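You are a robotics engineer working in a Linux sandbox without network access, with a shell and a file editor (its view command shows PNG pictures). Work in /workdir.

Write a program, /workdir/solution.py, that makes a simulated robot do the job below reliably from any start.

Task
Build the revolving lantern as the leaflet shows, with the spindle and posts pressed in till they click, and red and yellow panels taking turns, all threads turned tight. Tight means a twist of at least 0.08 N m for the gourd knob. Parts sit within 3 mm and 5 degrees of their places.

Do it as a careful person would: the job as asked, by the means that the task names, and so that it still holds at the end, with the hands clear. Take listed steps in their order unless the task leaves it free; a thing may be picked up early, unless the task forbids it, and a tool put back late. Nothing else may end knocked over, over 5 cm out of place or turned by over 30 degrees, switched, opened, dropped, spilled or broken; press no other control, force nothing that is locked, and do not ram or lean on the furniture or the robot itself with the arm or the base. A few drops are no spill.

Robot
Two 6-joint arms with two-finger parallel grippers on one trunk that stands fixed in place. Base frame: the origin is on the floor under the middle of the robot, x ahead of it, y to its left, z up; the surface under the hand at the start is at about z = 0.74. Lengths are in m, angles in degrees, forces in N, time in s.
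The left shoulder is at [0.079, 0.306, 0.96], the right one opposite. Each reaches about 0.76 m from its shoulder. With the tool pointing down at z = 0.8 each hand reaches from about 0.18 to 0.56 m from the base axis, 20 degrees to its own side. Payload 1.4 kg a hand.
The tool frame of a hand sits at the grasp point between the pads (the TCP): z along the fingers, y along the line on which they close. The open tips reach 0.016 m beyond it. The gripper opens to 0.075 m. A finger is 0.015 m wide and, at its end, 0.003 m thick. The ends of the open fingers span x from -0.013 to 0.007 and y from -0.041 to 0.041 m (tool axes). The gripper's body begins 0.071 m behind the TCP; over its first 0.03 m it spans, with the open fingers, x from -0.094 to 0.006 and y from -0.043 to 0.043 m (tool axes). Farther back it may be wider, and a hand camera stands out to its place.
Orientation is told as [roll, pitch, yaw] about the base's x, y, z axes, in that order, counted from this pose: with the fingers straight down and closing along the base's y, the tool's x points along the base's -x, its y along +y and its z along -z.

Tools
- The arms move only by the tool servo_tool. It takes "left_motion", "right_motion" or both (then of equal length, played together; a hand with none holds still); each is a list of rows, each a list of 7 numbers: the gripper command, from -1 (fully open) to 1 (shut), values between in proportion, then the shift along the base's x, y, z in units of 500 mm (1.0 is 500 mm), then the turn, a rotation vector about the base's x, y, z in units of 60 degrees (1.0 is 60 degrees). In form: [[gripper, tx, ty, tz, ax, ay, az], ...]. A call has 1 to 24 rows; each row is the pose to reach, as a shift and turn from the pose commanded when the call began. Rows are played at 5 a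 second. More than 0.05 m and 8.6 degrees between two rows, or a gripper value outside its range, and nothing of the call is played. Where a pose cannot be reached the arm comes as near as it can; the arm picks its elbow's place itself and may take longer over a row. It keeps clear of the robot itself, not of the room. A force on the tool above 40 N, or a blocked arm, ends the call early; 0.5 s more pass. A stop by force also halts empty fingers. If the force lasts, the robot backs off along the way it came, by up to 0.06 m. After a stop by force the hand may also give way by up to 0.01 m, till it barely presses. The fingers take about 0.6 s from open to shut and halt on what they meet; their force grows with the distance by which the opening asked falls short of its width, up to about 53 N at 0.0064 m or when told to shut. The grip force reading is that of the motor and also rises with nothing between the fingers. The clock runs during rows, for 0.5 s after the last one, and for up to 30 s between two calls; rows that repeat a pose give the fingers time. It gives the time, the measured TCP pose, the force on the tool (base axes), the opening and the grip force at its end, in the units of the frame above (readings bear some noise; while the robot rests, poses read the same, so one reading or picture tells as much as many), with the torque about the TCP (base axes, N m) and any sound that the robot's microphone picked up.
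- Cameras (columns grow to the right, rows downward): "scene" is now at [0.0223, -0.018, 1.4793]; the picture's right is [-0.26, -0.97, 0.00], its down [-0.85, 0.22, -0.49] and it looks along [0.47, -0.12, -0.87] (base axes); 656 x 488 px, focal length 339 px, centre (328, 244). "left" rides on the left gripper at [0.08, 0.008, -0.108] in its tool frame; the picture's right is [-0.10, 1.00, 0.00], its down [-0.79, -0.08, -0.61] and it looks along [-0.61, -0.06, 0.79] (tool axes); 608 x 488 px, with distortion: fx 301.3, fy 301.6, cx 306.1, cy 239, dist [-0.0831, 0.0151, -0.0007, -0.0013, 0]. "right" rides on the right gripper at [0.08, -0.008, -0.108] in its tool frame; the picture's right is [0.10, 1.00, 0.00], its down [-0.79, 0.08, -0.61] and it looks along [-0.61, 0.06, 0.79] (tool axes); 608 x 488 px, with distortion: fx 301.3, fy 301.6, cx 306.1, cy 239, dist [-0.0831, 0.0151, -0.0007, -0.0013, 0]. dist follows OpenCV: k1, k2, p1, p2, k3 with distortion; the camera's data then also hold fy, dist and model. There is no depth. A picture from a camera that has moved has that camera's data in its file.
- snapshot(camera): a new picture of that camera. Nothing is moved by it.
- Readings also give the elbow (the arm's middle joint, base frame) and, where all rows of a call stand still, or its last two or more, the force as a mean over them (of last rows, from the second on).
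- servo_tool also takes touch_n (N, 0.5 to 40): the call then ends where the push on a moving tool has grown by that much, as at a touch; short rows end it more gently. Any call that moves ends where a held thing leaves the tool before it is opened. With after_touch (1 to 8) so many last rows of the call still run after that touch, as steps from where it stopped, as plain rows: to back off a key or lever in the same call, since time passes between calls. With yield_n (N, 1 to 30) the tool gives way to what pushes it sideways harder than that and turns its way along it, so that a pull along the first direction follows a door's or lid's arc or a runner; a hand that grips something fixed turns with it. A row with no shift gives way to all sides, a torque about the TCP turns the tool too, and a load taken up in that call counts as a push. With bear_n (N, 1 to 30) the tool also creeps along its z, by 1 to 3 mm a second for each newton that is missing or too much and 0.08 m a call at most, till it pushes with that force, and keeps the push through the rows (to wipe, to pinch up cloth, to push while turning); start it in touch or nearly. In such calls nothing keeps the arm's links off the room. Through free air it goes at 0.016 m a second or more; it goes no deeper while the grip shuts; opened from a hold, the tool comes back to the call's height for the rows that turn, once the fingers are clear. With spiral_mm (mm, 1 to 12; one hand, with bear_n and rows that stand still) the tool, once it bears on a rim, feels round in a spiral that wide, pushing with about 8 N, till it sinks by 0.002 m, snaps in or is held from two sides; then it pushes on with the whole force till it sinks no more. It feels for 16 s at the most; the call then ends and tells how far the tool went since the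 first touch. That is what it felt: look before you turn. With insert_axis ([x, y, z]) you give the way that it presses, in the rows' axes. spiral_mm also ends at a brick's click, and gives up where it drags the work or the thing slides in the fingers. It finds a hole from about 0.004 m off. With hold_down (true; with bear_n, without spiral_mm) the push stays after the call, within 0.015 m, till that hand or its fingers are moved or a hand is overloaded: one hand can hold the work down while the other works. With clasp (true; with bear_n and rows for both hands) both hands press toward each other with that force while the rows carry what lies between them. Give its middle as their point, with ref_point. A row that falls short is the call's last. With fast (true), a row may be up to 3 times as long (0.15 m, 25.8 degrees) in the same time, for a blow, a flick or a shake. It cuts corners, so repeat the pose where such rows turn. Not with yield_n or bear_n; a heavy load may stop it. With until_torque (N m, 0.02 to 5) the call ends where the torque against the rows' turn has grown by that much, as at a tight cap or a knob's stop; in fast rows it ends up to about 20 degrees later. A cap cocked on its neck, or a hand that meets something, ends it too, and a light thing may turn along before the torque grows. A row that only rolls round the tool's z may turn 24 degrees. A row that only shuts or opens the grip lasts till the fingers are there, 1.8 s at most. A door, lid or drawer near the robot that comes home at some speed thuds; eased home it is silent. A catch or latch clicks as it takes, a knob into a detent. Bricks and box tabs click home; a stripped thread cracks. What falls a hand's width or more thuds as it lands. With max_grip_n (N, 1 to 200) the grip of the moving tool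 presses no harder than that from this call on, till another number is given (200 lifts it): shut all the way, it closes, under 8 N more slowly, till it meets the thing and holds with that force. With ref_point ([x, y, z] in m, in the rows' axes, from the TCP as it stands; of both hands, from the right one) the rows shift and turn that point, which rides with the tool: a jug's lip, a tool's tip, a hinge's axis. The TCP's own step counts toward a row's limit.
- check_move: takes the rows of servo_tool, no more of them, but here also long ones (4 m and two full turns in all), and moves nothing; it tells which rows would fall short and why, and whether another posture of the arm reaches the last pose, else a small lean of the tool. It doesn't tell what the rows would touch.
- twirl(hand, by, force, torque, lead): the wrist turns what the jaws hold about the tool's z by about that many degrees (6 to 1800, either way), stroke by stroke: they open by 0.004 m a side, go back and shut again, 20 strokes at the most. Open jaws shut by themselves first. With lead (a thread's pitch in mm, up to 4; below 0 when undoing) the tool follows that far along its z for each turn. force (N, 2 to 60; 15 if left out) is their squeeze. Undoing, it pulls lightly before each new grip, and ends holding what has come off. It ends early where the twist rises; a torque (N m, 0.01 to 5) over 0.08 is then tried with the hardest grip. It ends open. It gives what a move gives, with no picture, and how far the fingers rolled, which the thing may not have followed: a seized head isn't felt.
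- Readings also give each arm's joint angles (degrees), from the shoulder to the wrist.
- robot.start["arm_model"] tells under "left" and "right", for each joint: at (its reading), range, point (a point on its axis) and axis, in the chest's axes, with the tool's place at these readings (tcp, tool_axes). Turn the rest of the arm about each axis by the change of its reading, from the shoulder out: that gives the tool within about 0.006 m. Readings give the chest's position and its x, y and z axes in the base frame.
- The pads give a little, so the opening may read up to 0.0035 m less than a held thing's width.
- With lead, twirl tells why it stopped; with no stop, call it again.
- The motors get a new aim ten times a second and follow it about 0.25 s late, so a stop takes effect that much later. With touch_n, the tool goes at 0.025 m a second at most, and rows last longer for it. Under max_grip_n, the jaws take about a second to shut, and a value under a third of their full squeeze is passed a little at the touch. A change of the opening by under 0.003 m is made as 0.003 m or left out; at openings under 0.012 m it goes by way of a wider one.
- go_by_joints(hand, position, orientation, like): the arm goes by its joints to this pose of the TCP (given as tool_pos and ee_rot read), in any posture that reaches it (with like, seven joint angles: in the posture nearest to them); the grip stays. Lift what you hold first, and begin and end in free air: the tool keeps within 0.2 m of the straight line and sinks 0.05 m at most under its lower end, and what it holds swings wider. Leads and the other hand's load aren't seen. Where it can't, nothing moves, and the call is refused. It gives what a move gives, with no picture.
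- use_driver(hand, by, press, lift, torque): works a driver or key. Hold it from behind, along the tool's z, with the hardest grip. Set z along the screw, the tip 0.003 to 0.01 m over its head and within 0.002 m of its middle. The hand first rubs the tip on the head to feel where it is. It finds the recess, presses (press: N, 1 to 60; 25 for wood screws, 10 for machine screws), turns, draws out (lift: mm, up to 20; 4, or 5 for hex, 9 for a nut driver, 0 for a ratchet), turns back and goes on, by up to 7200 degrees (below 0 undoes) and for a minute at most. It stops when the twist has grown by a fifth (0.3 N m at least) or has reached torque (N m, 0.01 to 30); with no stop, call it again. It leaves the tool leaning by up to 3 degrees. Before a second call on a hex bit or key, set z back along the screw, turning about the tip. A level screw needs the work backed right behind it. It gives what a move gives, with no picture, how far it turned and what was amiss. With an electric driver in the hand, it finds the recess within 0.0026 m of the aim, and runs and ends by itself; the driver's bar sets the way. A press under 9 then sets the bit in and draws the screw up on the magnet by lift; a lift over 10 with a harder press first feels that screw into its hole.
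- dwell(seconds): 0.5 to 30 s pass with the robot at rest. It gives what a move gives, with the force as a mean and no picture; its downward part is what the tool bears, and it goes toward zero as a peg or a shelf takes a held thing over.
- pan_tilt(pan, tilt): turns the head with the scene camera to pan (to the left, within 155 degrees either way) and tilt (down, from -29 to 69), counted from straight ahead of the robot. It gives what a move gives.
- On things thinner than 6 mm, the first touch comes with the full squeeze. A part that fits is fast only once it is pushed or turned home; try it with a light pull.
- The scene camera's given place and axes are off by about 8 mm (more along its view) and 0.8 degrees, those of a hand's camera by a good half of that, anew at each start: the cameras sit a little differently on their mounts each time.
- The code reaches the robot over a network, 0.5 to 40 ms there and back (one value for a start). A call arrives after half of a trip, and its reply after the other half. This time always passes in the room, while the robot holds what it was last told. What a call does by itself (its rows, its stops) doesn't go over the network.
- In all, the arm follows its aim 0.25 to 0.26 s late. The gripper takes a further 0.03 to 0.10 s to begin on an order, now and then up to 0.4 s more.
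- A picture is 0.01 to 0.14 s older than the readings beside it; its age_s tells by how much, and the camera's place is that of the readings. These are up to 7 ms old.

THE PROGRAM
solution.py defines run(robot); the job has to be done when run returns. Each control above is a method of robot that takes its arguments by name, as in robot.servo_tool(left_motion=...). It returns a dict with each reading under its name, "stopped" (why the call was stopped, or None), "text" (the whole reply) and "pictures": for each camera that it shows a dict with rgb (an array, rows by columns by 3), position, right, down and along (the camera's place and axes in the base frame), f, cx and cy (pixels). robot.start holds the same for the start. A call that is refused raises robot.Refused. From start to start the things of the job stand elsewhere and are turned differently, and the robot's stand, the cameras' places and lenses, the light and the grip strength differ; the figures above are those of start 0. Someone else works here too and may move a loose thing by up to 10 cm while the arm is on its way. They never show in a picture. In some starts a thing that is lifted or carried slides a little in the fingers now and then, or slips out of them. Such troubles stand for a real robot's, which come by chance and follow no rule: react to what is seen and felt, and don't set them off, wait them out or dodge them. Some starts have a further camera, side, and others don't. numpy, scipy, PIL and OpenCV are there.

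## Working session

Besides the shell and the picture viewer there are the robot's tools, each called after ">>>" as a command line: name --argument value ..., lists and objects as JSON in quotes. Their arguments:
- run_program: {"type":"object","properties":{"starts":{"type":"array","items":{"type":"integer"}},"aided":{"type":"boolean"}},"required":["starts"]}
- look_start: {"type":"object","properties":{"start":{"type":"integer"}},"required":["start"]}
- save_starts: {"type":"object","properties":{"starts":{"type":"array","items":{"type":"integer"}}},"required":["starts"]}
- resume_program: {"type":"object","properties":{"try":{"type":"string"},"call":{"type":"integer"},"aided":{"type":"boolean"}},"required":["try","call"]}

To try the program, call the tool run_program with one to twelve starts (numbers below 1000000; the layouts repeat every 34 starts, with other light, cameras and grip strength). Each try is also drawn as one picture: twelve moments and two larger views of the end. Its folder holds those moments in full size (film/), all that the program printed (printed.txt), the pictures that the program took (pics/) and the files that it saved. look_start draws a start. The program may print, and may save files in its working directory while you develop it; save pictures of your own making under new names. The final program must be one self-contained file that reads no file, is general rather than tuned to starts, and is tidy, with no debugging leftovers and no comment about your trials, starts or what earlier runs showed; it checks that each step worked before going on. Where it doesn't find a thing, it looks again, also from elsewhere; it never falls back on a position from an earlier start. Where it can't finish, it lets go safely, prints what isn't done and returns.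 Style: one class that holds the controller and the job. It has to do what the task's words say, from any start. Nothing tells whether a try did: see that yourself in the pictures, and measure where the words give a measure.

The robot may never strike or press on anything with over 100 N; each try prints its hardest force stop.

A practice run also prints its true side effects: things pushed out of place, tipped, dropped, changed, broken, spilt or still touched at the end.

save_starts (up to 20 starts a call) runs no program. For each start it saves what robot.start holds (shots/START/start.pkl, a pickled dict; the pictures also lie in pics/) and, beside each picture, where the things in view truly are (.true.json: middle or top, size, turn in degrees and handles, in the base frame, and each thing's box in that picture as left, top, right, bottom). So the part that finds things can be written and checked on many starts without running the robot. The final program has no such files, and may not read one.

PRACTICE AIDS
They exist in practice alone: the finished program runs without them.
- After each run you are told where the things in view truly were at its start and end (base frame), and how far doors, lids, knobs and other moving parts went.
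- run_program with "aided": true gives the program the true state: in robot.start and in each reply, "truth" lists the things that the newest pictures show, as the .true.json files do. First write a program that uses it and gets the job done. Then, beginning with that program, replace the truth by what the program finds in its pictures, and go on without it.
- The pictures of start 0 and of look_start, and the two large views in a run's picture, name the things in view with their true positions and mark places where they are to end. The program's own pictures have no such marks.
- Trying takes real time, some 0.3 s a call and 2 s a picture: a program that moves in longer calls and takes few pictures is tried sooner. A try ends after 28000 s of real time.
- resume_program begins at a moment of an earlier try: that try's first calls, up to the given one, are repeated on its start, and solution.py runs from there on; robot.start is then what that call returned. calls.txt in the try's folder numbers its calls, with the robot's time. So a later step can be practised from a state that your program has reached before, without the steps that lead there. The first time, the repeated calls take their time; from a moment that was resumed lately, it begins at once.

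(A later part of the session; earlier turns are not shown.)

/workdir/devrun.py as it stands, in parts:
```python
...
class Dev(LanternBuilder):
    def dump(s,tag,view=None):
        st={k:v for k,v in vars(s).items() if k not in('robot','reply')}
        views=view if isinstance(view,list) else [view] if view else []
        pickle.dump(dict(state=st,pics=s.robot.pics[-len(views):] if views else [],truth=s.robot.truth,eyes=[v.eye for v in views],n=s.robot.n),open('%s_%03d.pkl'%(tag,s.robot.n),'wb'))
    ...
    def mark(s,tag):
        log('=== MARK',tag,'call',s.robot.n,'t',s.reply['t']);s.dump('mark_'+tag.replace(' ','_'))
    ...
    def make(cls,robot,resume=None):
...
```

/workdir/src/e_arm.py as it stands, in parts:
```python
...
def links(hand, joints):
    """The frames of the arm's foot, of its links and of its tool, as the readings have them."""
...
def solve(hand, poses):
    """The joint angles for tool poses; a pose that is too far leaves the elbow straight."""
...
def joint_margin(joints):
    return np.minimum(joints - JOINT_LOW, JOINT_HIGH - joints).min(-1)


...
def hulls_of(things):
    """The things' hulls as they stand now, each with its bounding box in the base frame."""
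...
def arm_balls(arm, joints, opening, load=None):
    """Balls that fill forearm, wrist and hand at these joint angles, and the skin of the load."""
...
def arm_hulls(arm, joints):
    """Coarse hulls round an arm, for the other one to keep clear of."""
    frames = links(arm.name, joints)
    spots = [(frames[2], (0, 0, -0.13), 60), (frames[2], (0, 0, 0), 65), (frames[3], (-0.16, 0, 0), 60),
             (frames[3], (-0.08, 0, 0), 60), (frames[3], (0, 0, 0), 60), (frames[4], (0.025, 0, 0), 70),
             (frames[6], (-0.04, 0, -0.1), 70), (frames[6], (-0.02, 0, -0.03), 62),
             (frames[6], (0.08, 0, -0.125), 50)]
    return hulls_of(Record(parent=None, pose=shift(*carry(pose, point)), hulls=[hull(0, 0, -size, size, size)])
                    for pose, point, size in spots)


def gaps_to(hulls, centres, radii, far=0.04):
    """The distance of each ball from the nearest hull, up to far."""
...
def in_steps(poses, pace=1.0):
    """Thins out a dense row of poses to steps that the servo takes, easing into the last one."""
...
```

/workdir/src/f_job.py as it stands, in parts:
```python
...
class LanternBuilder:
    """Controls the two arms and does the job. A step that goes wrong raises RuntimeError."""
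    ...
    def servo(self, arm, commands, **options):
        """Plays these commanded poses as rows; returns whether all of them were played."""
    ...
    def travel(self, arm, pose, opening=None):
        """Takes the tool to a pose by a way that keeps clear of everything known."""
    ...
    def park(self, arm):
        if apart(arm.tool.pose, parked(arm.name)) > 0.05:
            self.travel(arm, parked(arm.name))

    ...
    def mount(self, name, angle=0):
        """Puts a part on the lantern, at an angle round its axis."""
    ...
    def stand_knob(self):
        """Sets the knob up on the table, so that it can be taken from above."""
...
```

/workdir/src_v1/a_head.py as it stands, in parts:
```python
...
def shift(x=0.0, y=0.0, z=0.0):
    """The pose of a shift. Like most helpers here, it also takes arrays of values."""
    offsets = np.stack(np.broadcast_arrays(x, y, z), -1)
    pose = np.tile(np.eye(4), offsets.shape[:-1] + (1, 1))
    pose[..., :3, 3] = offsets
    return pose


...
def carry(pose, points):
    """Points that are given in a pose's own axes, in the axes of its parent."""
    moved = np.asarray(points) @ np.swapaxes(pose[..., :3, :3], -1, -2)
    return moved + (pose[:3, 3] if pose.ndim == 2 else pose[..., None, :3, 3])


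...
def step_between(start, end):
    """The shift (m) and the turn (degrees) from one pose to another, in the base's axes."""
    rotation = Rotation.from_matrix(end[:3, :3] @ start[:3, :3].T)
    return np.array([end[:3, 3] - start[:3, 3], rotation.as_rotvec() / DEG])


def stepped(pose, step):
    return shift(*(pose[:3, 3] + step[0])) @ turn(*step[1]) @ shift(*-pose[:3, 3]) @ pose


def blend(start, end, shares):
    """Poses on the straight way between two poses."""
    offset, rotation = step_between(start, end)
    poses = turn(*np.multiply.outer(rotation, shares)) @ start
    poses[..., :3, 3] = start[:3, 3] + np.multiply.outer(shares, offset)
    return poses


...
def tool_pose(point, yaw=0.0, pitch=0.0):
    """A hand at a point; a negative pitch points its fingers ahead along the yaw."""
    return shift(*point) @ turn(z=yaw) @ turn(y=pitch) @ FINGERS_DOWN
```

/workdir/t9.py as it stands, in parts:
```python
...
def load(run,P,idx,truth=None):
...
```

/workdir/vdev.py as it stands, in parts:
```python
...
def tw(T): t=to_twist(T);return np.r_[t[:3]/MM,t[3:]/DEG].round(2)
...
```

```bash
cd /workdir && cat src/c_vision.py; cat vdev.py show.py
```

```text
# ---------------------------------------------------------------- solids and frames

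COLOURS = {name: np.array(tone) for name, tone in {
    "table": (-0.13, -0.10, 5.0), "maroon": (0.33, 0.05, 4.35), "gold": (0.20, 0.68, 4.8),
    "wood": (0.16, 0.36, 4.8), "rack": (0.24, 0.26, 4.4), "red": (0.80, 0.15, 4.4),
    "yellow": (0.18, 0.65, 4.7), "steel": (0.05, 0.06, 4.8), "paper": (0.05, 0.05, 5.3),
    "drum": (0.04, 0.16, 4.9), "finger": (0.03, 0.03, 4.0),
}.items()}
TONE_WEIGHT = np.array([1.0, 1.0, 0.3])


def polygon(radius, sides=20, start=0.0):
    angles = start * DEG + np.arange(sides) * 2 * np.pi / sides
    return radius * np.c_[np.cos(angles), np.sin(angles)]


def rectangle(x0, x1, y0, y1):
    return np.array([[x0, y0], [x1, y0], [x1, y1], [x0, y1]], float)


def solid(colour, lower, z0, z1, upper=None, place=None, traced=True):
    """A convex solid between two outlines (mm, anticlockwise). Untraced ones only hide others."""
    upper = lower if upper is None else upper
    n = len(lower)
    corners = np.r_[np.c_[lower, np.full(n, z0)], np.c_[upper, np.full(n, z1)]] * MM
    corners = corners if place is None else carry(place, corners)
    i, j = np.arange(n), (np.arange(n) + 1) % n
    normals = np.cross(corners[j + n] - corners[i], corners[i + n] - corners[j])
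    axis = np.cross(corners[1] - corners[0], corners[2] - corners[1])
    normals = np.r_[normals, [-axis, axis]]
    normals /= np.linalg.norm(normals, axis=1, keepdims=True)
    return Record(
        colour=colour, corners=corners, normals=normals, traced=traced,
        offsets=(normals @ corners.T).max(1),
        edges=np.r_[np.c_[i, j], np.c_[i + n, j + n], np.c_[j, j + n]],
        faces=np.r_[np.c_[i, i * 0 + n], np.c_[i, i * 0 + n + 1], np.c_[i, j]])


def lathe(colour, profile, sides=20, place=None, traced=True):
    """Solids of a turned shape; the profile lists (height, radius) in mm."""
    return [solid(colour, polygon(r0, sides), z0, z1, polygon(r1, sides), place, traced)
            for (z0, r0), (z1, r1) in zip(profile, profile[1:]) if z1 > z0]


def frame(pose, parent=None, solids=(), doubt=None):
    """A frame that may carry solids. Its doubt, a covariance in its own axes, lets a fit move it."""
    return Record(pose=pose, parent=parent, solids=list(solids), doubt=doubt,
                  seen=0.0, count=0, total=0)


def lineage(item):
    return [] if item is None else [item] + lineage(item.parent)


def rides_on(item, other):
    return any(link is other for link in lineage(item))


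def placed(item):
    return np.eye(4) if item is None else placed(item.parent) @ item.pose


def hang(item, parent):
    """Gives the frame another parent and leaves it where it is."""
    item.pose, item.parent = inverse(placed(parent)) @ placed(item), parent


# ---------------------------------------------------------------- pictures

def camera_pose(picture):
    pose = shift(*picture["position"])
    axes = np.c_[picture["right"], picture["down"], picture["along"]]
    pose[:3, :3] = Rotation.from_matrix(axes).as_matrix()
    return pose


def make_view(picture, eye, bodies=()):
    """An undistorted picture with its tones (two of colour, one of brightness), seen from eye."""
    rgb = np.asarray(picture["rgb"], np.float32)
    focal, centre = picture["f"], np.array([picture["cx"], picture["cy"]])
    if picture.get("dist") is not None:
        lens = np.array([[focal, 0, centre[0]], [0, picture.get("fy", focal), centre[1]], [0, 0, 1]])
        flat = np.array([[focal, 0, centre[0] + 24], [0, focal, centre[1] + 16], [0, 0, 1]])
        size = (rgb.shape[1] + 48, rgb.shape[0] + 32)
        maps = cv2.initUndistortRectifyMap(lens, np.asarray(picture["dist"], float), None, flat,
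                                           size, cv2.CV_32FC1)
        valid = ((maps[0] > 1) & (maps[0] < rgb.shape[1] - 2)
                 & (maps[1] > 1) & (maps[1] < rgb.shape[0] - 2))
        rgb = cv2.remap(rgb, *maps, cv2.INTER_CUBIC, borderMode=cv2.BORDER_REPLICATE).clip(0, 255)
        centre = centre + (24, 16)
    else:
        valid = np.ones(rgb.shape[:2], bool)
    rgb = cv2.GaussianBlur(rgb, (0, 0), 0.6)
    log = np.log(rgb + 10)
    tones = np.dstack([log[..., 0] - log[..., 1], log[..., 1] - log[..., 2], log.mean(2)])
    bluish = valid & (tones[..., 0] + tones[..., 1] < -0.1) & (tones[..., 1] < -0.03)
    if bluish.mean() > 0.03:
        tones += (COLOURS["table"] - np.median(tones[bluish][::7], axis=0)).astype(np.float32)
    return Record(rgb=rgb, tones=tones, valid=valid.astype(np.float32), focal=focal,
                  centre=centre - 0.5, eye=eye, bodies=list(bodies))


def project(view, points):
    """Pixels of points that are given in the camera's axes."""
    return view.centre + view.focal * points[..., :2] / np.maximum(points[..., 2:], 1e-3)


def pixels_of(view, points):
    return project(view, carry(inverse(placed(view.eye)), points))


def rays_of(view, pixels):
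    return np.c_[(pixels - view.centre) / view.focal, np.ones(len(pixels))]


def on_level(view, pixels, height):
    """The points at a height that are seen at these pixels."""
    eye = placed(view.eye)
    rays = rays_of(view, pixels) @ eye[:3, :3].T
    return eye[:3, 3] + rays * (height - eye[2, 3]) / np.minimum(rays[:, 2:], -1e-3)


def sample(image, pixels):
    flat = np.asarray(pixels, np.float32).reshape(-1, 2)
    rows = len(flat) // 1024 + 1
    table = np.zeros((rows * 1024, 2), np.float32)
    table[:len(flat)] = flat
    values = cv2.remap(image, table.reshape(rows, 1024, 2), None, cv2.INTER_LINEAR, borderValue=0)
    return values.reshape(rows * 1024, -1)[:len(flat)].reshape(pixels.shape[:-1] + image.shape[2:])


def cast(view, pixels, bodies):
    """Depth, expected tones and the solid's id at these pixels; the table lies behind it all."""
    rays = rays_of(view, pixels)
    depth, owner = np.full(len(pixels), 9.0), np.zeros(len(pixels), int)
    tones = np.tile(COLOURS["table"], (len(pixels), 1))
    to_eye = inverse(placed(view.eye))
    across, down = pixels.T.copy()
    for body in bodies:
        pose = placed(body)
        relative = to_eye @ pose
        origin = inverse(relative)[:3, 3]
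        for part in body.solids:
            outline = project(view, carry(relative, part.corners))
            low, high = outline.min(0), outline.max(0)
            near = np.flatnonzero((across >= low[0]) & (across <= high[0])
                                  & (down >= low[1]) & (down <= high[1]))
            if not len(near):
                continue
            slope = rays[near] @ (relative[:3, :3] @ part.normals.T)
            crossing = (part.offsets - part.normals @ origin) / np.where(slope == 0, 1e-12, slope)
            entries = np.where(slope < 0, crossing, -9)
            entry, face = entries.max(1), entries.argmax(1)
            hit = (entry < np.where(slope >= 0, crossing, 9).min(1)) & (entry > 0.01)
            hit &= entry < depth[near]
            depth[near[hit]], owner[near[hit]] = entry[hit], id(part)
            tones[near[hit]] = COLOURS[part.colour]
            if part.colour != "finger":
                tones[near[hit], 2] += 0.45 * (part.normals[face[hit]] @ pose[2, :3] - 1)
    return depth, tones, owner


def outline(view, body, spacing):
    """Points on those of the body's edges that face the camera, whether hidden or not."""
    relative = inverse(placed(view.eye)) @ placed(body)
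    origin = inverse(relative)[:3, 3]
    lines, owners = [np.zeros((0, 2, 3))], []
    for part in body.solids:
        if part.traced:
            facing = (part.normals @ origin > part.offsets)[part.faces]
            sharp = (part.normals[part.faces].prod(1).sum(1) < 0.7) & facing.all(1)
            lines.append(part.corners[part.edges[sharp | (facing[:, 0] != facing[:, 1])]])
            owners += [id(part)] * len(lines[-1])
    lines = np.concatenate(lines)
    seen = carry(relative, lines)
    keep = (seen[..., 2] > 0.03).all(1)
    lines, owners, ends = lines[keep], np.array(owners, int)[keep], project(view, seen[keep])
    lengths = np.linalg.norm(ends[:, 1] - ends[:, 0], axis=1).clip(1e-6, 900)
    bounds = np.r_[0, np.cumsum(lengths)]
    marks = np.arange(spacing / 2, bounds[-1], spacing)
    line = np.searchsorted(bounds, marks) - 1
    along = ((marks - bounds[line]) / lengths[line])[:, None]
    points = lines[line, 0] * (1 - along) + lines[line, 1] * along
    normals = (ends[line, 1] - ends[line, 0]) @ np.array([[0, 1], [-1, 0]])
    normals /= np.linalg.norm(normals, axis=1, keepdims=True)
    seen = carry(relative, points)
    pixels = project(view, seen)
    keep = sample(view.valid, pixels) > 0.99
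    return points[keep], pixels[keep], normals[keep], seen[keep, 2], owners[line][keep]


def trace(view, bodies, spacing=4.0):
    """Points on the bodies' visible edges, with the change of tone expected across each."""
    outlines = [outline(view, body, spacing) for body in bodies]
    index = np.repeat(np.arange(len(bodies)), [len(entry[0]) for entry in outlines])
    points, pixels, normals, distance, owner = map(np.concatenate, zip(*outlines))
    depth, tones, hit = cast(view, np.r_[pixels - 1.2 * normals, pixels + 1.2 * normals], view.bodies)
    depth, tones, own = depth.reshape(2, -1), tones.reshape(2, -1, 3), hit.reshape(2, -1) == owner
    change = (tones[1] - tones[0]) * TONE_WEIGHT
    slack = 1.5 * MM + 4 * distance / view.focal
    keep = (depth > distance - np.where(own, 4, 1) * slack).all(0)
    keep &= (depth.min(0) < distance + 2 * slack) & (np.linalg.norm(change, axis=1) > 0.09)
    return Record(bodies=bodies, index=index[keep], points=points[keep], pixels=pixels[keep],
                  normals=normals[keep], change=change[keep])


def evidence(view, normals, expected, pixels):
    """How well (0 to 1) the picture shows each edge point's change of tone at its pixels."""
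    step = 1.5 * normals[:, None]
    change = (sample(view.tones, pixels + step) - sample(view.tones, pixels - step)) * TONE_WEIGHT
    size = np.linalg.norm(expected, axis=1)[:, None]
    along = np.einsum("nkc,nc->nk", change, expected) / size
    agreement = along / (np.sqrt(np.einsum("nkc,nkc->nk", change, change)) + 0.02)
    inside = sample(view.valid, pixels + step) * sample(view.valid, pixels - step) > 0.99
    return np.clip(along / (0.6 * size), 0, 1) * np.clip(1.25 * agreement, 0, 1) * inside


def match(view, edges, reach):
    """For each edge point, the pixel of the picture's edge along its normal, and a weight."""
    offsets = np.arange(-reach - 1, reach + 1.01, 0.5)
    pixels = edges.pixels[:, None] + offsets[:, None] * edges.normals[:, None]
    profile = sample(view.rgb, pixels)
    slope = np.linalg.norm(profile[:, 2:] - profile[:, :-2], axis=2)
    before, middle, after = slope[:, :-2], slope[:, 1:-1], slope[:, 2:]
    offsets = offsets[2:-2]
    support = evidence(view, edges.normals, edges.change, pixels[:, 2:-2])
    score = support * (middle >= before) * (middle > after) * np.sqrt(middle / (middle + 15))
    best = (score * np.exp(-0.5 * (offsets / reach) ** 2)).argmax(1)
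    pick = np.arange(len(best)), best
    curve = np.minimum(before[pick] - 2 * middle[pick] + after[pick], -1e-6)
    fine = np.clip(0.25 * (before[pick] - after[pick]) / curve, -0.25, 0.25)
    goals = edges.pixels + (offsets[best] + fine)[:, None] * edges.normals
    return goals, np.where(score[pick] > 0.15, support[pick], 0)


def edge_rows(view, edges, free):
    """The edge points' present pixels, and how they move along their normals with each frame."""
    eye = placed(view.eye)
    poses = np.array([placed(body) for body in edges.bodies])[edges.index]
    points = np.einsum("nij,nj->ni", poses[:, :3, :3], edges.points) + poses[:, :3, 3]
    seen = carry(inverse(eye), points)
    depth = np.maximum(seen[:, 2:], 1e-3)
    pull = np.c_[edges.normals, -(edges.normals * seen[:, :2]).sum(1, keepdims=True) / depth]
    pull = (pull * view.focal / depth) @ eye[:3, :3].T
    rows = np.zeros((len(points), 6 * len(free)))
    for k, item in enumerate(free):
        signs = np.array([int(rides_on(body, item)) - rides_on(view.eye, item)
                          for body in edges.bodies])[edges.index, None]
        pose = placed(item)
        rows[:, 6 * k:6 * k + 3] = signs * pull @ pose[:3, :3]
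        rows[:, 6 * k + 3:6 * k + 6] = signs * np.cross(points - pose[:3, 3], pull) @ pose[:3, :3]
    return project(view, seen), rows


def adjust(found, free, priors, scale):
    """Moves the free frames so that the edge points meet their matches, ignoring strays."""
    stiffness = block_diag(*[inverse(item.doubt) for item in free])
    for _ in range(4):
        normal = stiffness.copy()
        pull = -stiffness @ np.concatenate([to_twist(inverse(prior) @ item.pose)
                                            for prior, item in zip(priors, free)])
        for view, edges, goals, weights in found:
            pixels, rows = edge_rows(view, edges, free)
            miss = ((goals - pixels) * edges.normals).sum(1)
            weights = weights / (1 + (miss / scale) ** 2) ** 2 / max(scale, 1.5) ** 2
            normal += rows.T @ (rows * weights[:, None])
            pull += rows.T @ (weights * miss)
        step = np.linalg.solve(normal, pull)
        for k, item in enumerate(free):
            item.pose = item.pose @ from_twist(step[6 * k:6 * k + 6])
    return inverse(normal)


def patches(edges, size=8, most=48):
    """Sets of neighbouring edge points, shared out so that small bodies have their say."""
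    generator = np.random.default_rng(0)
    labels = np.unique(np.c_[edges.index, edges.pixels // 48], axis=0, return_inverse=True)[1].ravel()
    groups = [np.flatnonzero(labels == label) for label in np.unique(labels)]
    groups = np.array([group[np.linspace(0, len(group) - 1, size).astype(int)]
                       for group in groups if len(group) >= 5], int).reshape(-1, size)
    owners = edges.index[groups[:, 0]]
    ranks = generator.random(len(groups)) * np.sqrt(np.bincount(owners)[owners])
    return groups[np.argsort(ranks)[:most]]


def rough_fit(view, bodies, free):
    """Searches all that the frames' doubts allow for the poses that best explain the picture."""
    edges = trace(view, bodies)
    groups = patches(edges)
    if not len(groups):
        return
    root = np.linalg.cholesky(block_diag(*[item.doubt for item in free]))
    moves = np.stack([edge_rows(view, Record(**{**vars(edges), "normals": edges.normals * 0 + axis}),
                                free)[1][groups].mean(1) @ root for axis in np.eye(2)], 1)
    modes = np.linalg.svd(moves.reshape(-1, len(root)), full_matrices=False)[2][:10]
    moves = moves @ modes.T
    half = int(np.clip(1.5 * np.percentile(np.linalg.norm(moves, axis=2), 85), 4, 32))
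    steps, members = 2.0 * np.arange(-half, half + 1), groups.ravel()
    maps = evidence(view, edges.normals[members], edges.change[members],
                    edges.pixels[members, None] + np.column_stack(grid(steps, steps)))
    maps = maps.reshape(*groups.shape, len(steps), len(steps)).mean(1) ** 2
    maps = sum(share * maximum_filter(maps, (1, width, width))
               for share, width in ((0.35, 1), (0.35, 3), (0.2, 5), (0.1, 11)))
    maps = np.pad(maps, ((0, 0), (1, 1), (1, 1)))

    def merit(guesses):
        cells = np.rint(moves @ guesses.T / 2).clip(-half - 1, half + 1).astype(int) + half + 1
        support = maps[np.arange(len(groups))[:, None], cells[:, 0], cells[:, 1]]
        return support.mean(0) - 0.004 * (guesses ** 2).sum(1)

    generator = np.random.default_rng(0)
    guesses = generator.normal(size=(5000, len(modes))) * generator.uniform(0.3, 1.4, (5000, 1))
    guesses = guesses[np.argsort(-merit(guesses))[:250]]
    merits = merit(guesses)
    for k in range(70):
        trials = guesses + generator.uniform(0, 0.6, (250, 1)) * (
            generator.permutation(guesses) - generator.permutation(guesses))
        scores = merit(trials)
        better = scores > merits
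        guesses[better], merits[better] = trials[better], scores[better]
        if k % 10 == 9:
            kept = np.tile(np.argsort(-merits)[:125], 2)
            guesses, merits = guesses[kept], merits[kept]
    for item, twist in zip(free, (root @ modes.T @ guesses[merits.argmax()]).reshape(-1, 6)):
        item.pose = item.pose @ from_twist(twist)


def fit(sights, free, priors=None, search=False, reaches=(5, 4, 2.5, 2)):
    """Fits the free frames to sights, pairs of a view and the bodies to be matched in it.

    With search, a rough fit comes first. A body's `seen` becomes the share of its edge points
    that were found, and `count` their number. Returns the covariance of the free frames.
    """
    priors = priors or [item.pose.copy() for item in free]
    if search:
        rough_fit(*sights[0], free)
    for reach in reaches:
        traces = [(view, trace(view, bodies)) for view, bodies in sights]
        found = [(view, edges, *match(view, edges, reach)) for view, edges in traces]
        covariance = adjust(found, free, priors, reach / 2)
    tally = {id(body): np.zeros(2) for _, bodies in sights for body in bodies}
    for view, edges, goals, weights in found:
        miss = ((goals - edge_rows(view, edges, [])[0]) * edges.normals).sum(1)
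        good = (abs(miss) < 1.2) & (weights > 0.3)
        for k, body in enumerate(edges.bodies):
            tally[id(body)] += good[edges.index == k].sum(), (edges.index == k).sum()
            body.count, body.total = tally[id(body)]
            body.seen = body.count / max(body.total, 1)
    return covariance


def covered(view, bodies):
    """A mask of the pixels that these bodies cover, with a small margin."""
    mask = np.zeros(view.valid.shape, np.uint8)
    for body in bodies:
        relative = inverse(placed(view.eye)) @ placed(body)
        for part in body.solids:
            corners = carry(relative, part.corners)
            if corners[:, 2].min() > 0.01:
                hull = cv2.convexHull(np.round(project(view, corners)).astype(np.int32))
                cv2.fillConvexPoly(mask, hull, 1)
    return np.maximum(cv2.dilate(mask, np.ones((5, 5))), 1 - view.valid).astype(np.float32)


def likeness(tones, expected):
    difference = (tones - expected) * TONE_WEIGHT
    return np.exp(-(difference ** 2).sum(-1) / (2 * (0.1 + 0.2 * abs(expected[..., :2]).max(-1)) ** 2))


def swatches(view, bodies, count=90):
    """Points on the bodies with their expected tones, and points of the table close around."""
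    corners = pixels_of(view, np.concatenate([carry(placed(body), part.corners)
                                              for body in bodies for part in body.solids]))
    low, high = corners.min(0), corners.max(0)
    low, high = low - 0.12 * (high - low) - 2, high + 0.12 * (high - low) + 2
    pixels = np.column_stack(grid(*np.linspace(low, high, 44).T))
    depth, tones, _ = cast(view, pixels, bodies)
    inside = (depth < 9).reshape(44, 44).astype(np.uint8)
    beside = cv2.dilate(inside, np.ones((7, 7))) > cv2.dilate(inside, np.ones((3, 3)))
    chosen = [np.random.default_rng(0).permutation(np.flatnonzero(mask))[:count]
              for mask in (inside, beside)]
    points = carry(placed(view.eye), rays_of(view, pixels[chosen[0]]) * depth[chosen[0], None])
    return points, tones[chosen[0]], on_level(view, pixels[chosen[1]], TABLE)


def colour_scores(view, bodies, offsets, hidden):
    """How well (0 to 1) the picture shows the bodies' colours when they are shifted by offsets."""
    points, tones, beside = swatches(view, bodies)
    scores = np.ones(len(offsets))
    for spots, expected, unknown in ((points, tones, 0.15), (beside, COLOURS["table"], 0.6)):
        pixels = pixels_of(view, spots + offsets[:, None])
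        blind = np.maximum(sample(hidden, pixels), 1 - sample(view.valid, pixels))
        value = (likeness(sample(view.tones, pixels), expected) * (1 - blind) + unknown * blind).mean(1)
        scores *= value if spots is points else 0.4 + 0.6 * value
    return scores


def locate(view, bodies, region, rests, step=0.004):
    """Where in a region (x0, x1, y0, y1) of the table the bodies' colours are best seen.

    Gives a score (0 to 1) and a pose for each resting pose of the first body, which carries
    the others, the best first. What view.bodies cover is left out.
    """
    root = bodies[0]
    hidden = covered(view, [body for body in view.bodies if not rides_on(body, root)])
    colours = {part.colour for body in bodies for part in body.solids}
    alike = np.max([likeness(view.tones, COLOURS[colour]) for colour in colours], 0) * (1 - hidden)
    x, y = grid(np.arange(*region[:2], step), np.arange(*region[2:], step))
    middle = np.array([x.mean(), y.mean(), TABLE])
    offsets = np.c_[x, y, np.full(len(x), TABLE)] - middle
    root.pose = shift(*middle) @ rests[len(rests) // 2]
    spots = swatches(view, bodies, 16)[0]
    rough = sample(alike.astype(np.float32), pixels_of(view, spots + offsets[:, None])).sum(1)
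    offsets = offsets[np.argsort(-rough)[:2500]]
    found = []
    for rest in rests:
        root.pose = shift(*middle) @ rest
        scores = colour_scores(view, bodies, offsets, hidden)
        found.append((scores.max(), shift(*offsets[scores.argmax()]) @ root.pose))
    return sorted(found, key=lambda entry: -entry[0])


def redness(view, panel):
    """How many more red than yellow pixels the view shows on a panel's paper."""
    x, z = grid(np.linspace(-0.03, 0.03, 30), np.linspace(0.01, 0.114, 50))
    pixels = np.unique(pixels_of(view, carry(placed(panel), np.c_[x, 0 * x, z])).round(), axis=0)
    pixels = pixels[(cast(view, pixels, view.bodies)[2] == id(panel.solids[1]))
                    & (sample(view.valid, pixels) > 0.99)]
    tones = sample(view.tones, pixels)
    return (likeness(tones, COLOURS["red"]) - likeness(tones, COLOURS["yellow"])).sum()
import glob,pickle,json,time,os,sys
for _f in sorted(glob.glob('/workdir/src/[a-z]_*.py')):
    exec(compile(open(_f).read(),_f,'exec'))
from PIL import Image,ImageDraw
np.set_printoptions(precision=3,suppress=True,linewidth=170)
def tw(T): t=to_twist(T);return np.r_[t[:3]/MM,t[3:]/DEG].round(2)
def draw(view,bodies,s=2,box=None,rot=True):
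    im=cv2.resize(view.rgb.astype('u1'),None,fx=s,fy=s,interpolation=cv2.INTER_CUBIC)
    e=trace(view,bodies,2.5) if bodies else None
    if e is not None and len(e.pixels):
        g,w=match(view,e,2);o=np.linalg.norm(g-e.pixels,axis=1)
        for p,oo,ww in zip(e.pixels,o,w):
            c=(0,255,0) if ww>.3 and abs(oo)<.7 else (255,255,0) if ww>.3 else (255,0,255)
            q=np.round((p+.5)*s-.5).astype(int)
            if 0<=q[0]<im.shape[1]-1 and 0<=q[1]<im.shape[0]-1: im[q[1]:q[1]+(s>2)+1,q[0]:q[0]+(s>2)+1]=c
    if box is not None:
        box=np.maximum(np.array(box),0).astype(int);im=im[box[1]*s:box[3]*s,box[0]*s:box[2]*s]
    return (im[::-1,::-1] if rot else im).copy()
def around(view,body,m=12):
    p=pixels_of(view,carry(placed(body),np.concatenate([s.corners for s in body.solids])))
    return np.r_[p.min(0)-m,p.max(0)+m]
def sheet(ims,cols=2,out='/workdir/v/m.png'):
    h=max(i.shape[0] for i in ims);w=max(i.shape[1] for i in ims)
    M=np.zeros((h*((len(ims)+cols-1)//cols),w*cols,3),'u1')
    for k,i in enumerate(ims): M[k//cols*h:k//cols*h+i.shape[0],k%cols*w:k%cols*w+i.shape[1]]=i
    Image.fromarray(M).save(out)
def shape_fit2(P,keys,items,iters=3,reach=2.5,prior=3.0,spacing=3):
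    """items: (sights, free, priors); sights: (view, body, make)"""
    P=dict(P);P0=dict(P)
    for it in range(iters):
        cache={}
        def get(make):
            if make not in cache:
                S=make(P);ed=lambda S:np.concatenate([s.corners[s.edges] for s in S if s.traced]);A=ed(S)
                cache[make]=S,A,np.stack([(ed(make({**P,k:P[k]+.05}))-A)/.05 for k in keys],-1)
            return cache[make]
        H=np.eye(len(keys))/prior**2;g=np.array([(P0[k]-P[k])/prior**2 for k in keys]);res=[]
        for sights,free,pri in items:
            for view,body,make in sights:
                if make: body.solids=get(make)[0]
            for _ in range(2):
                found=[];mk=[]
                for view,body,make in sights:
                    e=trace(view,[body],spacing)
                    if len(e.pixels)<5: continue
                    found.append((view,e,*match(view,e,reach)));mk.append(make)
                adjust(found,free,pri,reach/2.5)
            st=block_diag(*[inverse(f.doubt) for f in free])
            dr=np.concatenate([to_twist(inverse(p)@f.pose) for p,f in zip(pri,free)])
            Hpp=st.copy();Hps=np.zeros((len(st),len(keys)));gp=-st@dr
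            for (view,e,goal,w),make in zip(found,mk):
                px,Jp=edge_rows(view,e,free);Js=np.zeros((len(px),len(keys)))
                if make:
                    S,A,dA=get(make)
                    d=A[:,1]-A[:,0];L=(d*d).sum(1)+1e-14
                    t=(((e.points[:,None]-A[:,0])*d).sum(2)/L).clip(0,1)
                    j=np.linalg.norm(e.points[:,None]-A[:,0]-t[...,None]*d,axis=2).argmin(1);t=t[np.arange(len(j)),j][:,None,None]
                    dP=dA[j,0]*(1-t)+dA[j,1]*t
                    loose=frame(np.eye(4),e.bodies[0]);e2=Record(**{**vars(e),'bodies':[loose]})
                    Js=np.einsum('ni,nik->nk',edge_rows(view,e2,[loose])[1][:,:3],dP)
                miss=((goal-px)*e.normals).sum(1);w=w/(1+(miss/(reach/2.5))**2)**2/1.2**2
                Hpp+=Jp.T@(Jp*w[:,None]);Hps+=Jp.T@(Js*w[:,None]);gp+=Jp.T@(w*miss)
                H+=Js.T@(Js*w[:,None]);g+=Js.T@(w*miss);res.append(miss[w>.1])
            H-=Hps.T@np.linalg.solve(Hpp,Hps);g-=Hps.T@np.linalg.solve(Hpp,gp)
        for k,x in zip(keys,np.linalg.solve(H,g)): P[k]+=x
    sd=np.sqrt(np.diag(np.linalg.inv(H)));res=np.concatenate(res)
    print('rms %.3f n %d'%(res.std(),len(res)),' '.join('%s=%.2f(%.2f)'%(k,P[k],s) for k,s in zip(keys,sd)))
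    for sights,_,_ in items:
        for v,b,make in sights:
            if make: b.solids=make(P)
    return P
from vdev import *
def rundir(r): return glob.glob('/workdir/runs/%s*'%r)[0]
def loadv(run,n,tag='post'):
    d=pickle.load(open('%s/%s_%03d.pkl'%(rundir(run),tag,n),'rb'));b=LanternBuilder.__new__(LanternBuilder);vars(b).update(d['state'])
    return b,[make_view(p,e,[a.tool for a in b.arms.values()]+b.things()) for p,e in zip(d['pics'],d['eyes'])],d
def replay(run,n):
    d=pickle.load(open('%s/post_%03d.pkl'%(rundir(run),n),'rb'));p=pickle.load(open('%s/pre_%03d.pkl'%(rundir(run),n),'rb'))
    b=LanternBuilder.__new__(LanternBuilder);vars(b).update(pickle.loads(p['state']));pics=list(d['pics'])
    b.robot=Record(snapshot=lambda camera:{'pictures':{camera:pics.pop(0)}});a=b.arms[p['hand']]
    return b,a,lambda:b.look(a,*[b.kit[n] for n in p['loose']],**p['k'])
if __name__=='__main__':
    ims=[];opt=dict(s=1,box=None,cols=3,raw=0,tag='post',only=None,at=None,m=25);opt.update(eval('dict(%s)'%(sys.argv[3] if len(sys.argv)>3 else '')))
    for n in eval(sys.argv[2]):
        b,vs,d=loadv(sys.argv[1],n,opt['tag'])
        for k,v in enumerate(vs):
            if opt['only'] not in(None,k): continue
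            box=opt['box'] if not opt['at'] else around(v,b.kit[opt['at']],opt['m'])
            im=draw(v,[] if opt['raw'] else v.bodies,opt['s'],box,v.eye.parent is not None);cv2.putText(im,str(n),(5,20),0,.6,(255,255,0),2);ims.append(im)
    sheet(ims,opt['cols'])
```

>>> resume_program --try "014_start5" --call 295 --aided true

```text
start 5: the program ran to its end; ended at 298 s after 1 calls; force stops 0; side effects: none; picture: runs/015_start5/film.png
truly, at the start (base frame, m): lantern base middle [0.36, -0.05, 0.756], turned -90.0 degrees; candle ring middle [0.35, -0.508, 0.756], turned 12.0 degrees; paper rotor middle [0.349, -0.254, 0.778], turned 176.0 degrees; red lantern panel middle [0.46, -0.222, 0.81], turned 0.0 degrees; yellow lantern panel middle [0.46, -0.306, 0.81], turned 0.0 degrees; red lantern panel middle [0.46, -0.26, 0.81], turned 0.0 degrees; yellow lantern panel middle [0.46, -0.348, 0.81], turned 0.0 degrees; red lantern panel middle [0.46, -0.386, 0.81], turned 0.0 degrees; yellow lantern panel middle [0.46, -0.428, 0.81], turned 0.0 degrees; lantern crown middle [0.275, 0.251, 0.762], turned -101.0 degrees; lantern spindle middle [0.465, 0.11, 0.806], turned -90.0 degrees; grooved post middle [0.465, 0.35, 0.824], turned -90.0 degrees; grooved post middle [0.465, 0.31, 0.824], turned -90.0 degrees; grooved post middle [0.465, 0.27, 0.824], turned -90.0 degrees; grooved post middle [0.465, 0.23, 0.824], turned -90.0 degrees; grooved post middle [0.465, 0.19, 0.824], turned -90.0 degrees
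truly, at the end (base frame, m): lantern base middle [0.304, -0.069, 0.756], turned -78.0 degrees; candle ring middle [0.304, -0.068, 0.775], turned 42.0 degrees; paper rotor middle [0.305, -0.069, 0.857], turned 129.0 degrees; red lantern panel middle [0.33, 0.005, 0.835], turned -18.0 degrees; yellow lantern panel middle [0.46, -0.306, 0.81], turned 0.0 degrees; red lantern panel middle [0.46, -0.26, 0.81], turned 0.0 degrees; yellow lantern panel middle [0.46, -0.348, 0.81], turned 0.0 degrees; red lantern panel middle [0.46, -0.386, 0.81], turned 0.0 degrees; yellow lantern panel middle [0.46, -0.428, 0.81], turned 0.0 degrees; lantern crown middle [0.275, 0.251, 0.762], turned -101.0 degrees; lantern spindle middle [0.304, -0.069, 0.822], turned -154.0 degrees; grooved post middle [0.39, -0.097, 0.837], turned -138.0 degrees; grooved post middle [0.323, -0.157, 0.837], turned -80.0 degrees; grooved post middle [0.237, -0.129, 0.837], turned -79.0 degrees; grooved post middle [0.219, -0.041, 0.837], turned -79.0 degrees; grooved post middle [0.286, 0.019, 0.837], turned -78.0 degrees
^^^^^^^^^^^^^^^^^^^^^^^^^^
  File "/workdir/src/f_job.py", line 182, in travel
    raise RuntimeError(f"the {arm.name} hand was stopped on its way")
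RuntimeError: the left hand was stopped on its way
```

```bash
cd /workdir && cat runs/015*/log.txt | cut -c1-600 | tail -30; ls runs/015*; tail -5 runs/015*/calls.txt | cut -c1-300; tail -12 runs/014*/log.txt | cut -c1-300
```

```text
PLAN panel 2 1 0.0s cost 2.1 right [ 467.19 -241.99  859.29    0.24  -25.      0.69] [237.   -73.5  883.26  22.22 -17.87 100.57]
  #296 t298.1  l 4rows g75 d[-42.6 -45.2  67.9] r[  3.1  -0.  -14.9] -> [347.5 161.3 994.8] F[0.0, -0.6, -0.2] M[0.03, -0.01, 0.05] w74.8  {'left hand out of reach, approached as far as the arm can': 'row 1 (row 1: the arm would meet the other arm; short by 0.021 m and 4.0 degrees)'}
Traceback (most recent call last):
  File "<string>", line 61, in run
  File "solution.py", line 6, in run
    b.mount('panel %d'%n,a);b.mark('panel %d'%n)
    ~~~~~~~^^^^^^^^^^^^^^^^
  File "/workdir/src/f_job.py", line 557, in mount
    self.watch(arm, [placed(thing) @ plan.grasp, raised(goal, way.clear) @ plan.grasp, goal @ plan.grasp],
    ~~~~~~~~~~^^^^^^^^^^^^^^^^^^^^^^^^^^^^^^^^^^^^^^^^^^^^^^^^^^^^^^^^^^^^^^^^^^^^^^^^^^^^^^^^^^^^^^^^^^^^
  File "/workdir/src/f_job.py", line 303, in watch
    self.travel(watcher, parked(watcher.name) if spot is None else spot, FULL_OPENING)
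    ~~~~~~~~~~~^^^^^^^^^^^^^^^^^^^^^^^^^^^^^^^^^^^^^^^^^^^^^^^^^^^^^^^^^^^^^^^^^^^^^^^
  File "/workdir/src/f_job.py", line 182, in travel
    raise RuntimeError(f"the {arm.name} hand was stopped on its way")
RuntimeError: the left hand was stopped on its way

calls.txt
film
film.png
log.txt
pics
printed.txt
solution.py
292 296.4 s servo_tool
293 297.3 s servo_tool
294 297.3 s snapshot
295 297.3 s snapshot
296 298.1 s servo_tool
  #286 t290.5  r 1rows g0 d[-0.6 -0.6 -5.4] r[ 0.1 -0.3  0.1] -> [ 329.7   -4.  1018.8] F[2.9, 4.2, 2.9] M[-0.01, 0.02, 0.06] w2.0  
LOOK #288 right 0.35s tool[ 0.34 -0.24 -0.46 -0.01 -0.06  0.03] grip[ 0.02  0.03  1.05  0.01 -0.12  0.09] all 0.74 base:0.85/349(0.4) postrack:0.92/111(0.9) panelrack:0.80/101(0.9) panel1:0.93/255(0.8)
  #289 t291.6  r 1rows g0 d[ 0.3  0.4 -3.6] r[-0.1  0.   0.1] -> [ 329.7   -3.8 1015.6] F[0.2, 0.3, 0.3] M[-0.01, 0.0, 0.01] w2.0  
  #290 t293.1  r 4rows g0 d[  0.1   0.3 -13.4] r[-0.2  0.   0.1] -> [ 329.5   -3.5 1001.4] F[1.9, 5.3, 1.4] M[-0.01, -0.02, 0.04] w2.0  
rel panel 1 [  0.09  -0.01 119.06   0.13  -0.15   0.25] seen 0.93
  #291 t295.4  r 9rows g0 d[  -1.6    1.3 -123.8] r[ 0.  -0.1 -0. ] -> [329.8  -2.1 883.4] F[0.8, 3.2, 0.7] M[0.01, 0.09, -0.05] w2.0  
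rel panel 1 [ 2.24  1.7   1.32  0.57 -0.4   0.16] seen 0.93
  #292 t296.4  r 1rows g22 d[0. 0. 0.] r[0. 0. 0.] -> [329.1  -1.8 882.4] F[0.6, -0.2, 0.9] M[-0.04, 0.06, -0.05] w22.0  
  #293 t297.3  r 2rows g22 d[ 1.4 -0.  44.1] r[ 0.3 -0.4  0.3] -> [328.2  -4.  920.9] F[0.8, -0.1, -0.3] M[0.04, -0.02, 0.02] w22.0  
LOOK #295 right 0.42s tool[-0.33 -0.54 -0.06 -0.08  0.07  0.06]  all 0.70 base:0.75/381(0.7) postrack:0.95/192(0.7) panelrack:0.80/51(1.5) panel1:0.77/189(1.1)
rel panel 1 [ 0.61  0.03  0.84 -0.02  0.03 -0.2 ] seen 0.77
=== MARK panel 1 call 295 t 297.3
```

```bash
cd /workdir && cat > t23.py <<'E'
from vdev import *
d=pickle.load(open(glob.glob('runs/014*/mark_panel_1_*.pkl')[0],'rb'));b=LanternBuilder.__new__(LanternBuilder);vars(b).update(d['state'])
L,R=b.arms['left'],b.arms['right']
for a in (L,R):
    print(a.name,a.joints,tw(a.read@FINGERS_DOWN));F=links(a.name,a.joints)
    for f in F: print('   ',f[:3,3])
    print('cam',carry(F[-1],[.08,0,-.125]))
H=arm_hulls(R,R.joints)
c,r=arm_balls(L,L.joints,.075);g=gaps_to(H,c,r,.3);print(g.min(),c[g.argmin()])
T=stepped(L.command,np.array([[-.0426/4,-.0452/4,.0679/4],[0,0,-15/4]]));q=solve('left',T)
c,r=arm_balls(L,q,.075);g=gaps_to(H,c,r,.3);print(g.min(),c[g.argmin()])
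c2,r2=arm_balls(R,R.joints,.022);D=np.linalg.norm(c[:,None]-c2,axis=2)-r[:,None]-r2;i,j=np.unravel_index(D.argmin(),D.shape);print(D.min(),i,j,c[i],c2[j])
E
python t23.py; grep -h "other arm\|out of reach" runs/*/log.txt runs/*/printed.txt | cut -c1-250 | head
```

```text
left [ 12.167  -5.897 112.519  50.49   52.938 -58.138] [350.7  165.3  989.8  -26.98 -37.29 -74.19]
    [0.06 0.3  0.92]
    [0.08  0.296 0.96 ]
    [0.053 0.302 1.223]
    [0.299 0.248 1.21 ]
    [0.327 0.242 1.142]
    [0.327 0.242 1.142]
    [0.351 0.165 0.99 ]
cam [0.318 0.305 1.028]
right [ 57.697  22.305  93.659  53.81  127.586  70.782] [328.2   -4.   920.9   -7.44 -38.17 -15.93]
    [ 0.06 -0.3   0.92]
    [ 0.071 -0.283  0.96 ]
    [ 0.124 -0.198  1.204]
    [0.256 0.01  1.151]
    [0.263 0.021 1.078]
    [0.263 0.021 1.078]
    [ 0.328 -0.004  0.921]
cam [0.194 0.039 0.968]
0.04742477810260247 [0.308 0.164 1.066]
0.03719222899896929 [0.297 0.156 1.084]
0.0348548938823845 69 5 [0.297 0.156 1.084] [0.289 0.063 1.087]
  #25 t39.6  r 8rows g75 d[-114.9 -117.9   97.3] r[ 22.6 -38.  -16.7] -> [ 210.5 -163.7  934.3] F[1.7, 1.1, 1.7] M[0.0, 0.03, 0.03] w74.4  {'right hand out of reach, approached as far as the arm can': "row 6 (row 6: the arm would meet the robot's bod
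  #296 t298.1  l 4rows g75 d[-42.6 -45.2  67.9] r[  3.1  -0.  -14.9] -> [347.5 161.3 994.8] F[0.0, -0.6, -0.2] M[0.03, -0.01, 0.05] w74.8  {'left hand out of reach, approached as far as the arm can': 'row 1 (row 1: the arm would meet the other arm; s
right hand out of reach, approached as far as the arm can: row 14 (row 14: joint 4 at its end (1 is at the shoulder); short by 0.039 m and 2.0 degrees)
head pan, tilt: [-14.8, 61.0] [] None ['stopped', 'text', 't', 'left_tool_pos', 'left_ee_rot', 'left_ft_force', 'left_moment', 'left_gripper_width', 'left_gripper_force', 'left_joint angles', 'left_elbow', 'right_tool_pos', 'right_ee_rot', 'right_ft_
 t 5.8 right p [0.3944, -0.0517, 0.811] e [-0.1, 19.5, -0.1] F [-1.6, -0.9, -0.6] w 0.0752 q [29.9, 70.3, 0.0, 39.2, 87.6, 80.4, 28.6] None [('right hand out of reach, approached as far as the arm can', 'row 1 (row 1: joint 4 at its end (1 is at the 
 t 14.1 right p [0.4848, -0.2989, 0.9317] e [0.4, 1.2, 0.0] F [4.0, -0.1, 0.5] w 0.0752 q [0.0, 51.1, 0.0, 42.3, 87.7, 89.6, 0.0] None [('right hand out of reach, approached as far as the arm can', 'row 3 (row 3: joint 4 at its end (1 is at the shoul
 t 35.8 left p [0.4559, 0.186, 0.9275] e [-0.4, 2.5, -0.2] F [-6.3, 0.9, -2.0] w 0.0752 q [14.2, 47.1, 0.0, 50.8, 84.5, 89.0, 14.0] None [('left hand out of reach, approached as far as the arm can', 'row 1 (row 1: joint 4 at its end (1 is at the shou
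```

View /workdir/runs/015_start5/film.png

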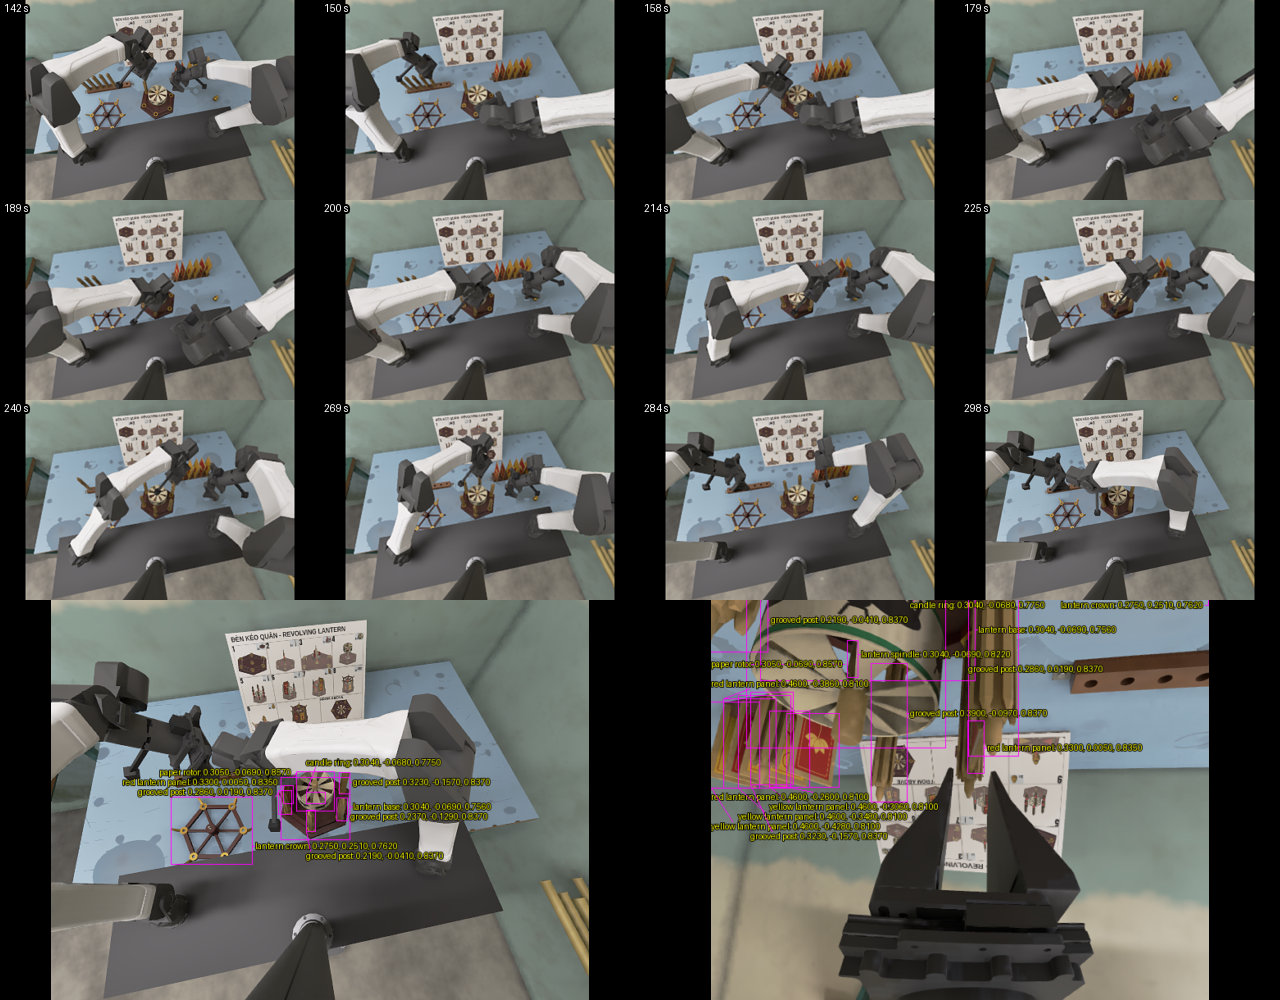

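```bash
cd /workdir && cat > solution.py <<'E'
exec(open('/workdir/devrun.py').read())
@guarded
def run(robot):
    b=Dev.make(robot,'014*/mark_panel_1_*.pkl');K=b.kit;L,R=b.arms['left'],b.arms['right']
    g=np.random.default_rng(1);out=[]
    b.park(L) if 0 else None
    b.servo(L,in_steps(np.array([L.command,shift(0,.1,0)@L.command])))
    b.park(L)
    for pose in (None,tool_pose((.33,-.05,1.0),-20,-10),tool_pose((.33,-.05,1.0),90,-20)):
        if pose is not None: b.travel(R,pose)
        n=0
        while n<110:
            T=tool_pose((g.uniform(.15,.5),g.uniform(0,.3),g.uniform(.9,1.15)),g.uniform(-130,60),g.uniform(-45,10))
            q=solve('left',T)
            if joint_margin(q)<5: continue
            P=blend(L.command,T,np.linspace(0,1,12));Q=solve('left',P)
            if joint_margin(Q).min()<2: continue
            c,r=arm_balls(L,Q,.075);gp=gaps_to(arm_hulls(R,R.joints),c,r,.3).min(1)
            if gp.argmin()!=11 or not 0<gp[-1]<.11: continue
            o,ro=step_between(L.command,T)
            rep=robot.check_move(left_motion=[[-1,*(o/.5).tolist(),*(ro/60).tolist()]]);n+=1
            out.append((q,R.joints.copy(),gp[-1],rep['text']))
    pickle.dump(out,open('probe.pkl','wb'))
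E
```

```text
(no output)
```

>>> resume_program --try "014_start5" --call 295 --aided true

```text
start 5: the program ran to its end; ended at 311 s after 334 calls; force stops 0; side effects: none; picture: runs/016_start5/film.png
truly, at the start (base frame, m): lantern base middle [0.36, -0.05, 0.756], turned -90.0 degrees; candle ring middle [0.35, -0.508, 0.756], turned 12.0 degrees; paper rotor middle [0.349, -0.254, 0.778], turned 176.0 degrees; red lantern panel middle [0.46, -0.222, 0.81], turned 0.0 degrees; yellow lantern panel middle [0.46, -0.306, 0.81], turned 0.0 degrees; red lantern panel middle [0.46, -0.26, 0.81], turned 0.0 degrees; yellow lantern panel middle [0.46, -0.348, 0.81], turned 0.0 degrees; red lantern panel middle [0.46, -0.386, 0.81], turned 0.0 degrees; yellow lantern panel middle [0.46, -0.428, 0.81], turned 0.0 degrees; lantern crown middle [0.275, 0.251, 0.762], turned -101.0 degrees; lantern spindle middle [0.465, 0.11, 0.806], turned -90.0 degrees; grooved post middle [0.465, 0.35, 0.824], turned -90.0 degrees; grooved post middle [0.465, 0.31, 0.824], turned -90.0 degrees; grooved post middle [0.465, 0.27, 0.824], turned -90.0 degrees; grooved post middle [0.465, 0.23, 0.824], turned -90.0 degrees; grooved post middle [0.465, 0.19, 0.824], turned -90.0 degrees
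truly, at the end (base frame, m): lantern base middle [0.304, -0.069, 0.756], turned -78.0 degrees; candle ring middle [0.304, -0.068, 0.775], turned 42.0 degrees; paper rotor middle [0.305, -0.069, 0.857], turned 129.0 degrees; red lantern panel middle [0.33, 0.005, 0.835], turned -18.0 degrees; yellow lantern panel middle [0.46, -0.306, 0.81], turned 0.0 degrees; red lantern panel middle [0.46, -0.26, 0.81], turned 0.0 degrees; yellow lantern panel middle [0.46, -0.348, 0.81], turned 0.0 degrees; red lantern panel middle [0.46, -0.386, 0.81], turned 0.0 degrees; yellow lantern panel middle [0.46, -0.428, 0.81], turned 0.0 degrees; lantern crown middle [0.275, 0.251, 0.762], turned -101.0 degrees; lantern spindle middle [0.304, -0.069, 0.822], turned -154.0 degrees; grooved post middle [0.39, -0.097, 0.837], turned -138.0 degrees; grooved post middle [0.323, -0.157, 0.837], turned -80.0 degrees; grooved post middle [0.237, -0.129, 0.837], turned -79.0 degrees; grooved post middle [0.219, -0.041, 0.837], turned -79.0 degrees; grooved post middle [0.286, 0.019, 0.837], turned -78.0 degrees
```

```bash
cd /workdir && cat > t24.py <<'E'
from vdev import *
o=pickle.load(open(glob.glob('runs/016*/probe.pkl')[0],'rb'))
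print(o[0][3][:300]);print([x[3][:400] for x in o if 'other arm' in x[3]][:2])
g=np.array([x[2] for x in o]);m=np.array(['other arm' in x[3] for x in o])
for lo in np.arange(0,.11,.01):
    s=(g>=lo)&(g<lo+.01);print(round(lo,2),s.sum(),m[s].sum())
print([ (k//110,round(g[k],3),o[k][0].round()) for k in np.flatnonzero(m&(g>.025))])
E
python t24.py
```

```text
every row is in reach
['left hand would fall short: row 1 (row 1: the arm would meet the other arm; short by 0.011 m and 2.0 degrees; no clear posture reaches the last pose from here; it does with the tool turned by [-11.0, 8.0, -6.0] degrees about the base axes)', 'left hand would fall short: row 1 (row 1: the arm would meet the other arm; short by 0.03 m and 8.0 degrees; no clear posture reaches the last pose from here; it does with the tool turned by [-23.0, -19.0, 0.0] degrees about the base axes)']
0.0 39 7
0.01 36 3
0.02 22 0
0.03 30 0
0.04 27 0
0.05 35 0
0.06 28 0
0.07 25 0
0.08 31 0
0.09 28 0
0.1 29 0
[]
```

```bash
cd /workdir && python - <<'E'
p='src/e_arm.py';s=open(p).read()
a=s.index('    spots = [(frames[2], (0, 0, -0.13), 60)');b=s.index('    return hulls_of(Record(parent=None, pose=shift(*carry(pose, point))')
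s=s[:a]+'''    spots = [(frames[2], (0, 0, -0.13), 80), (frames[2], (0, 0, 0), 85), (frames[3], (-0.16, 0, 0), 80),
             (frames[3], (-0.08, 0, 0), 80), (frames[3], (0, 0, 0), 90), (frames[4], (0.025, 0, 0), 105),
             (frames[6], (-0.04, 0, -0.1), 95), (frames[6], (-0.02, 0, -0.03), 75),
             (frames[6], (0.08, 0, -0.125), 65)]
'''+s[b:]
open(p,'w').write(s)
E
cat > solution.py <<'E'
exec(open('/workdir/devrun.py').read())
@guarded
def run(robot):
    b=Dev.make(robot,'014*/mark_panel_1_*.pkl');K=b.kit
    for n,a in ((2,150),(5,270),(3,90),(4,210),(6,330)):
        b.mount('panel %d'%n,a);b.mark('panel %d'%n)
    b.mount('crown');b.mark('crown')
    b.stand_knob();b.mark('stood')
E
```

```text
(no output)
```

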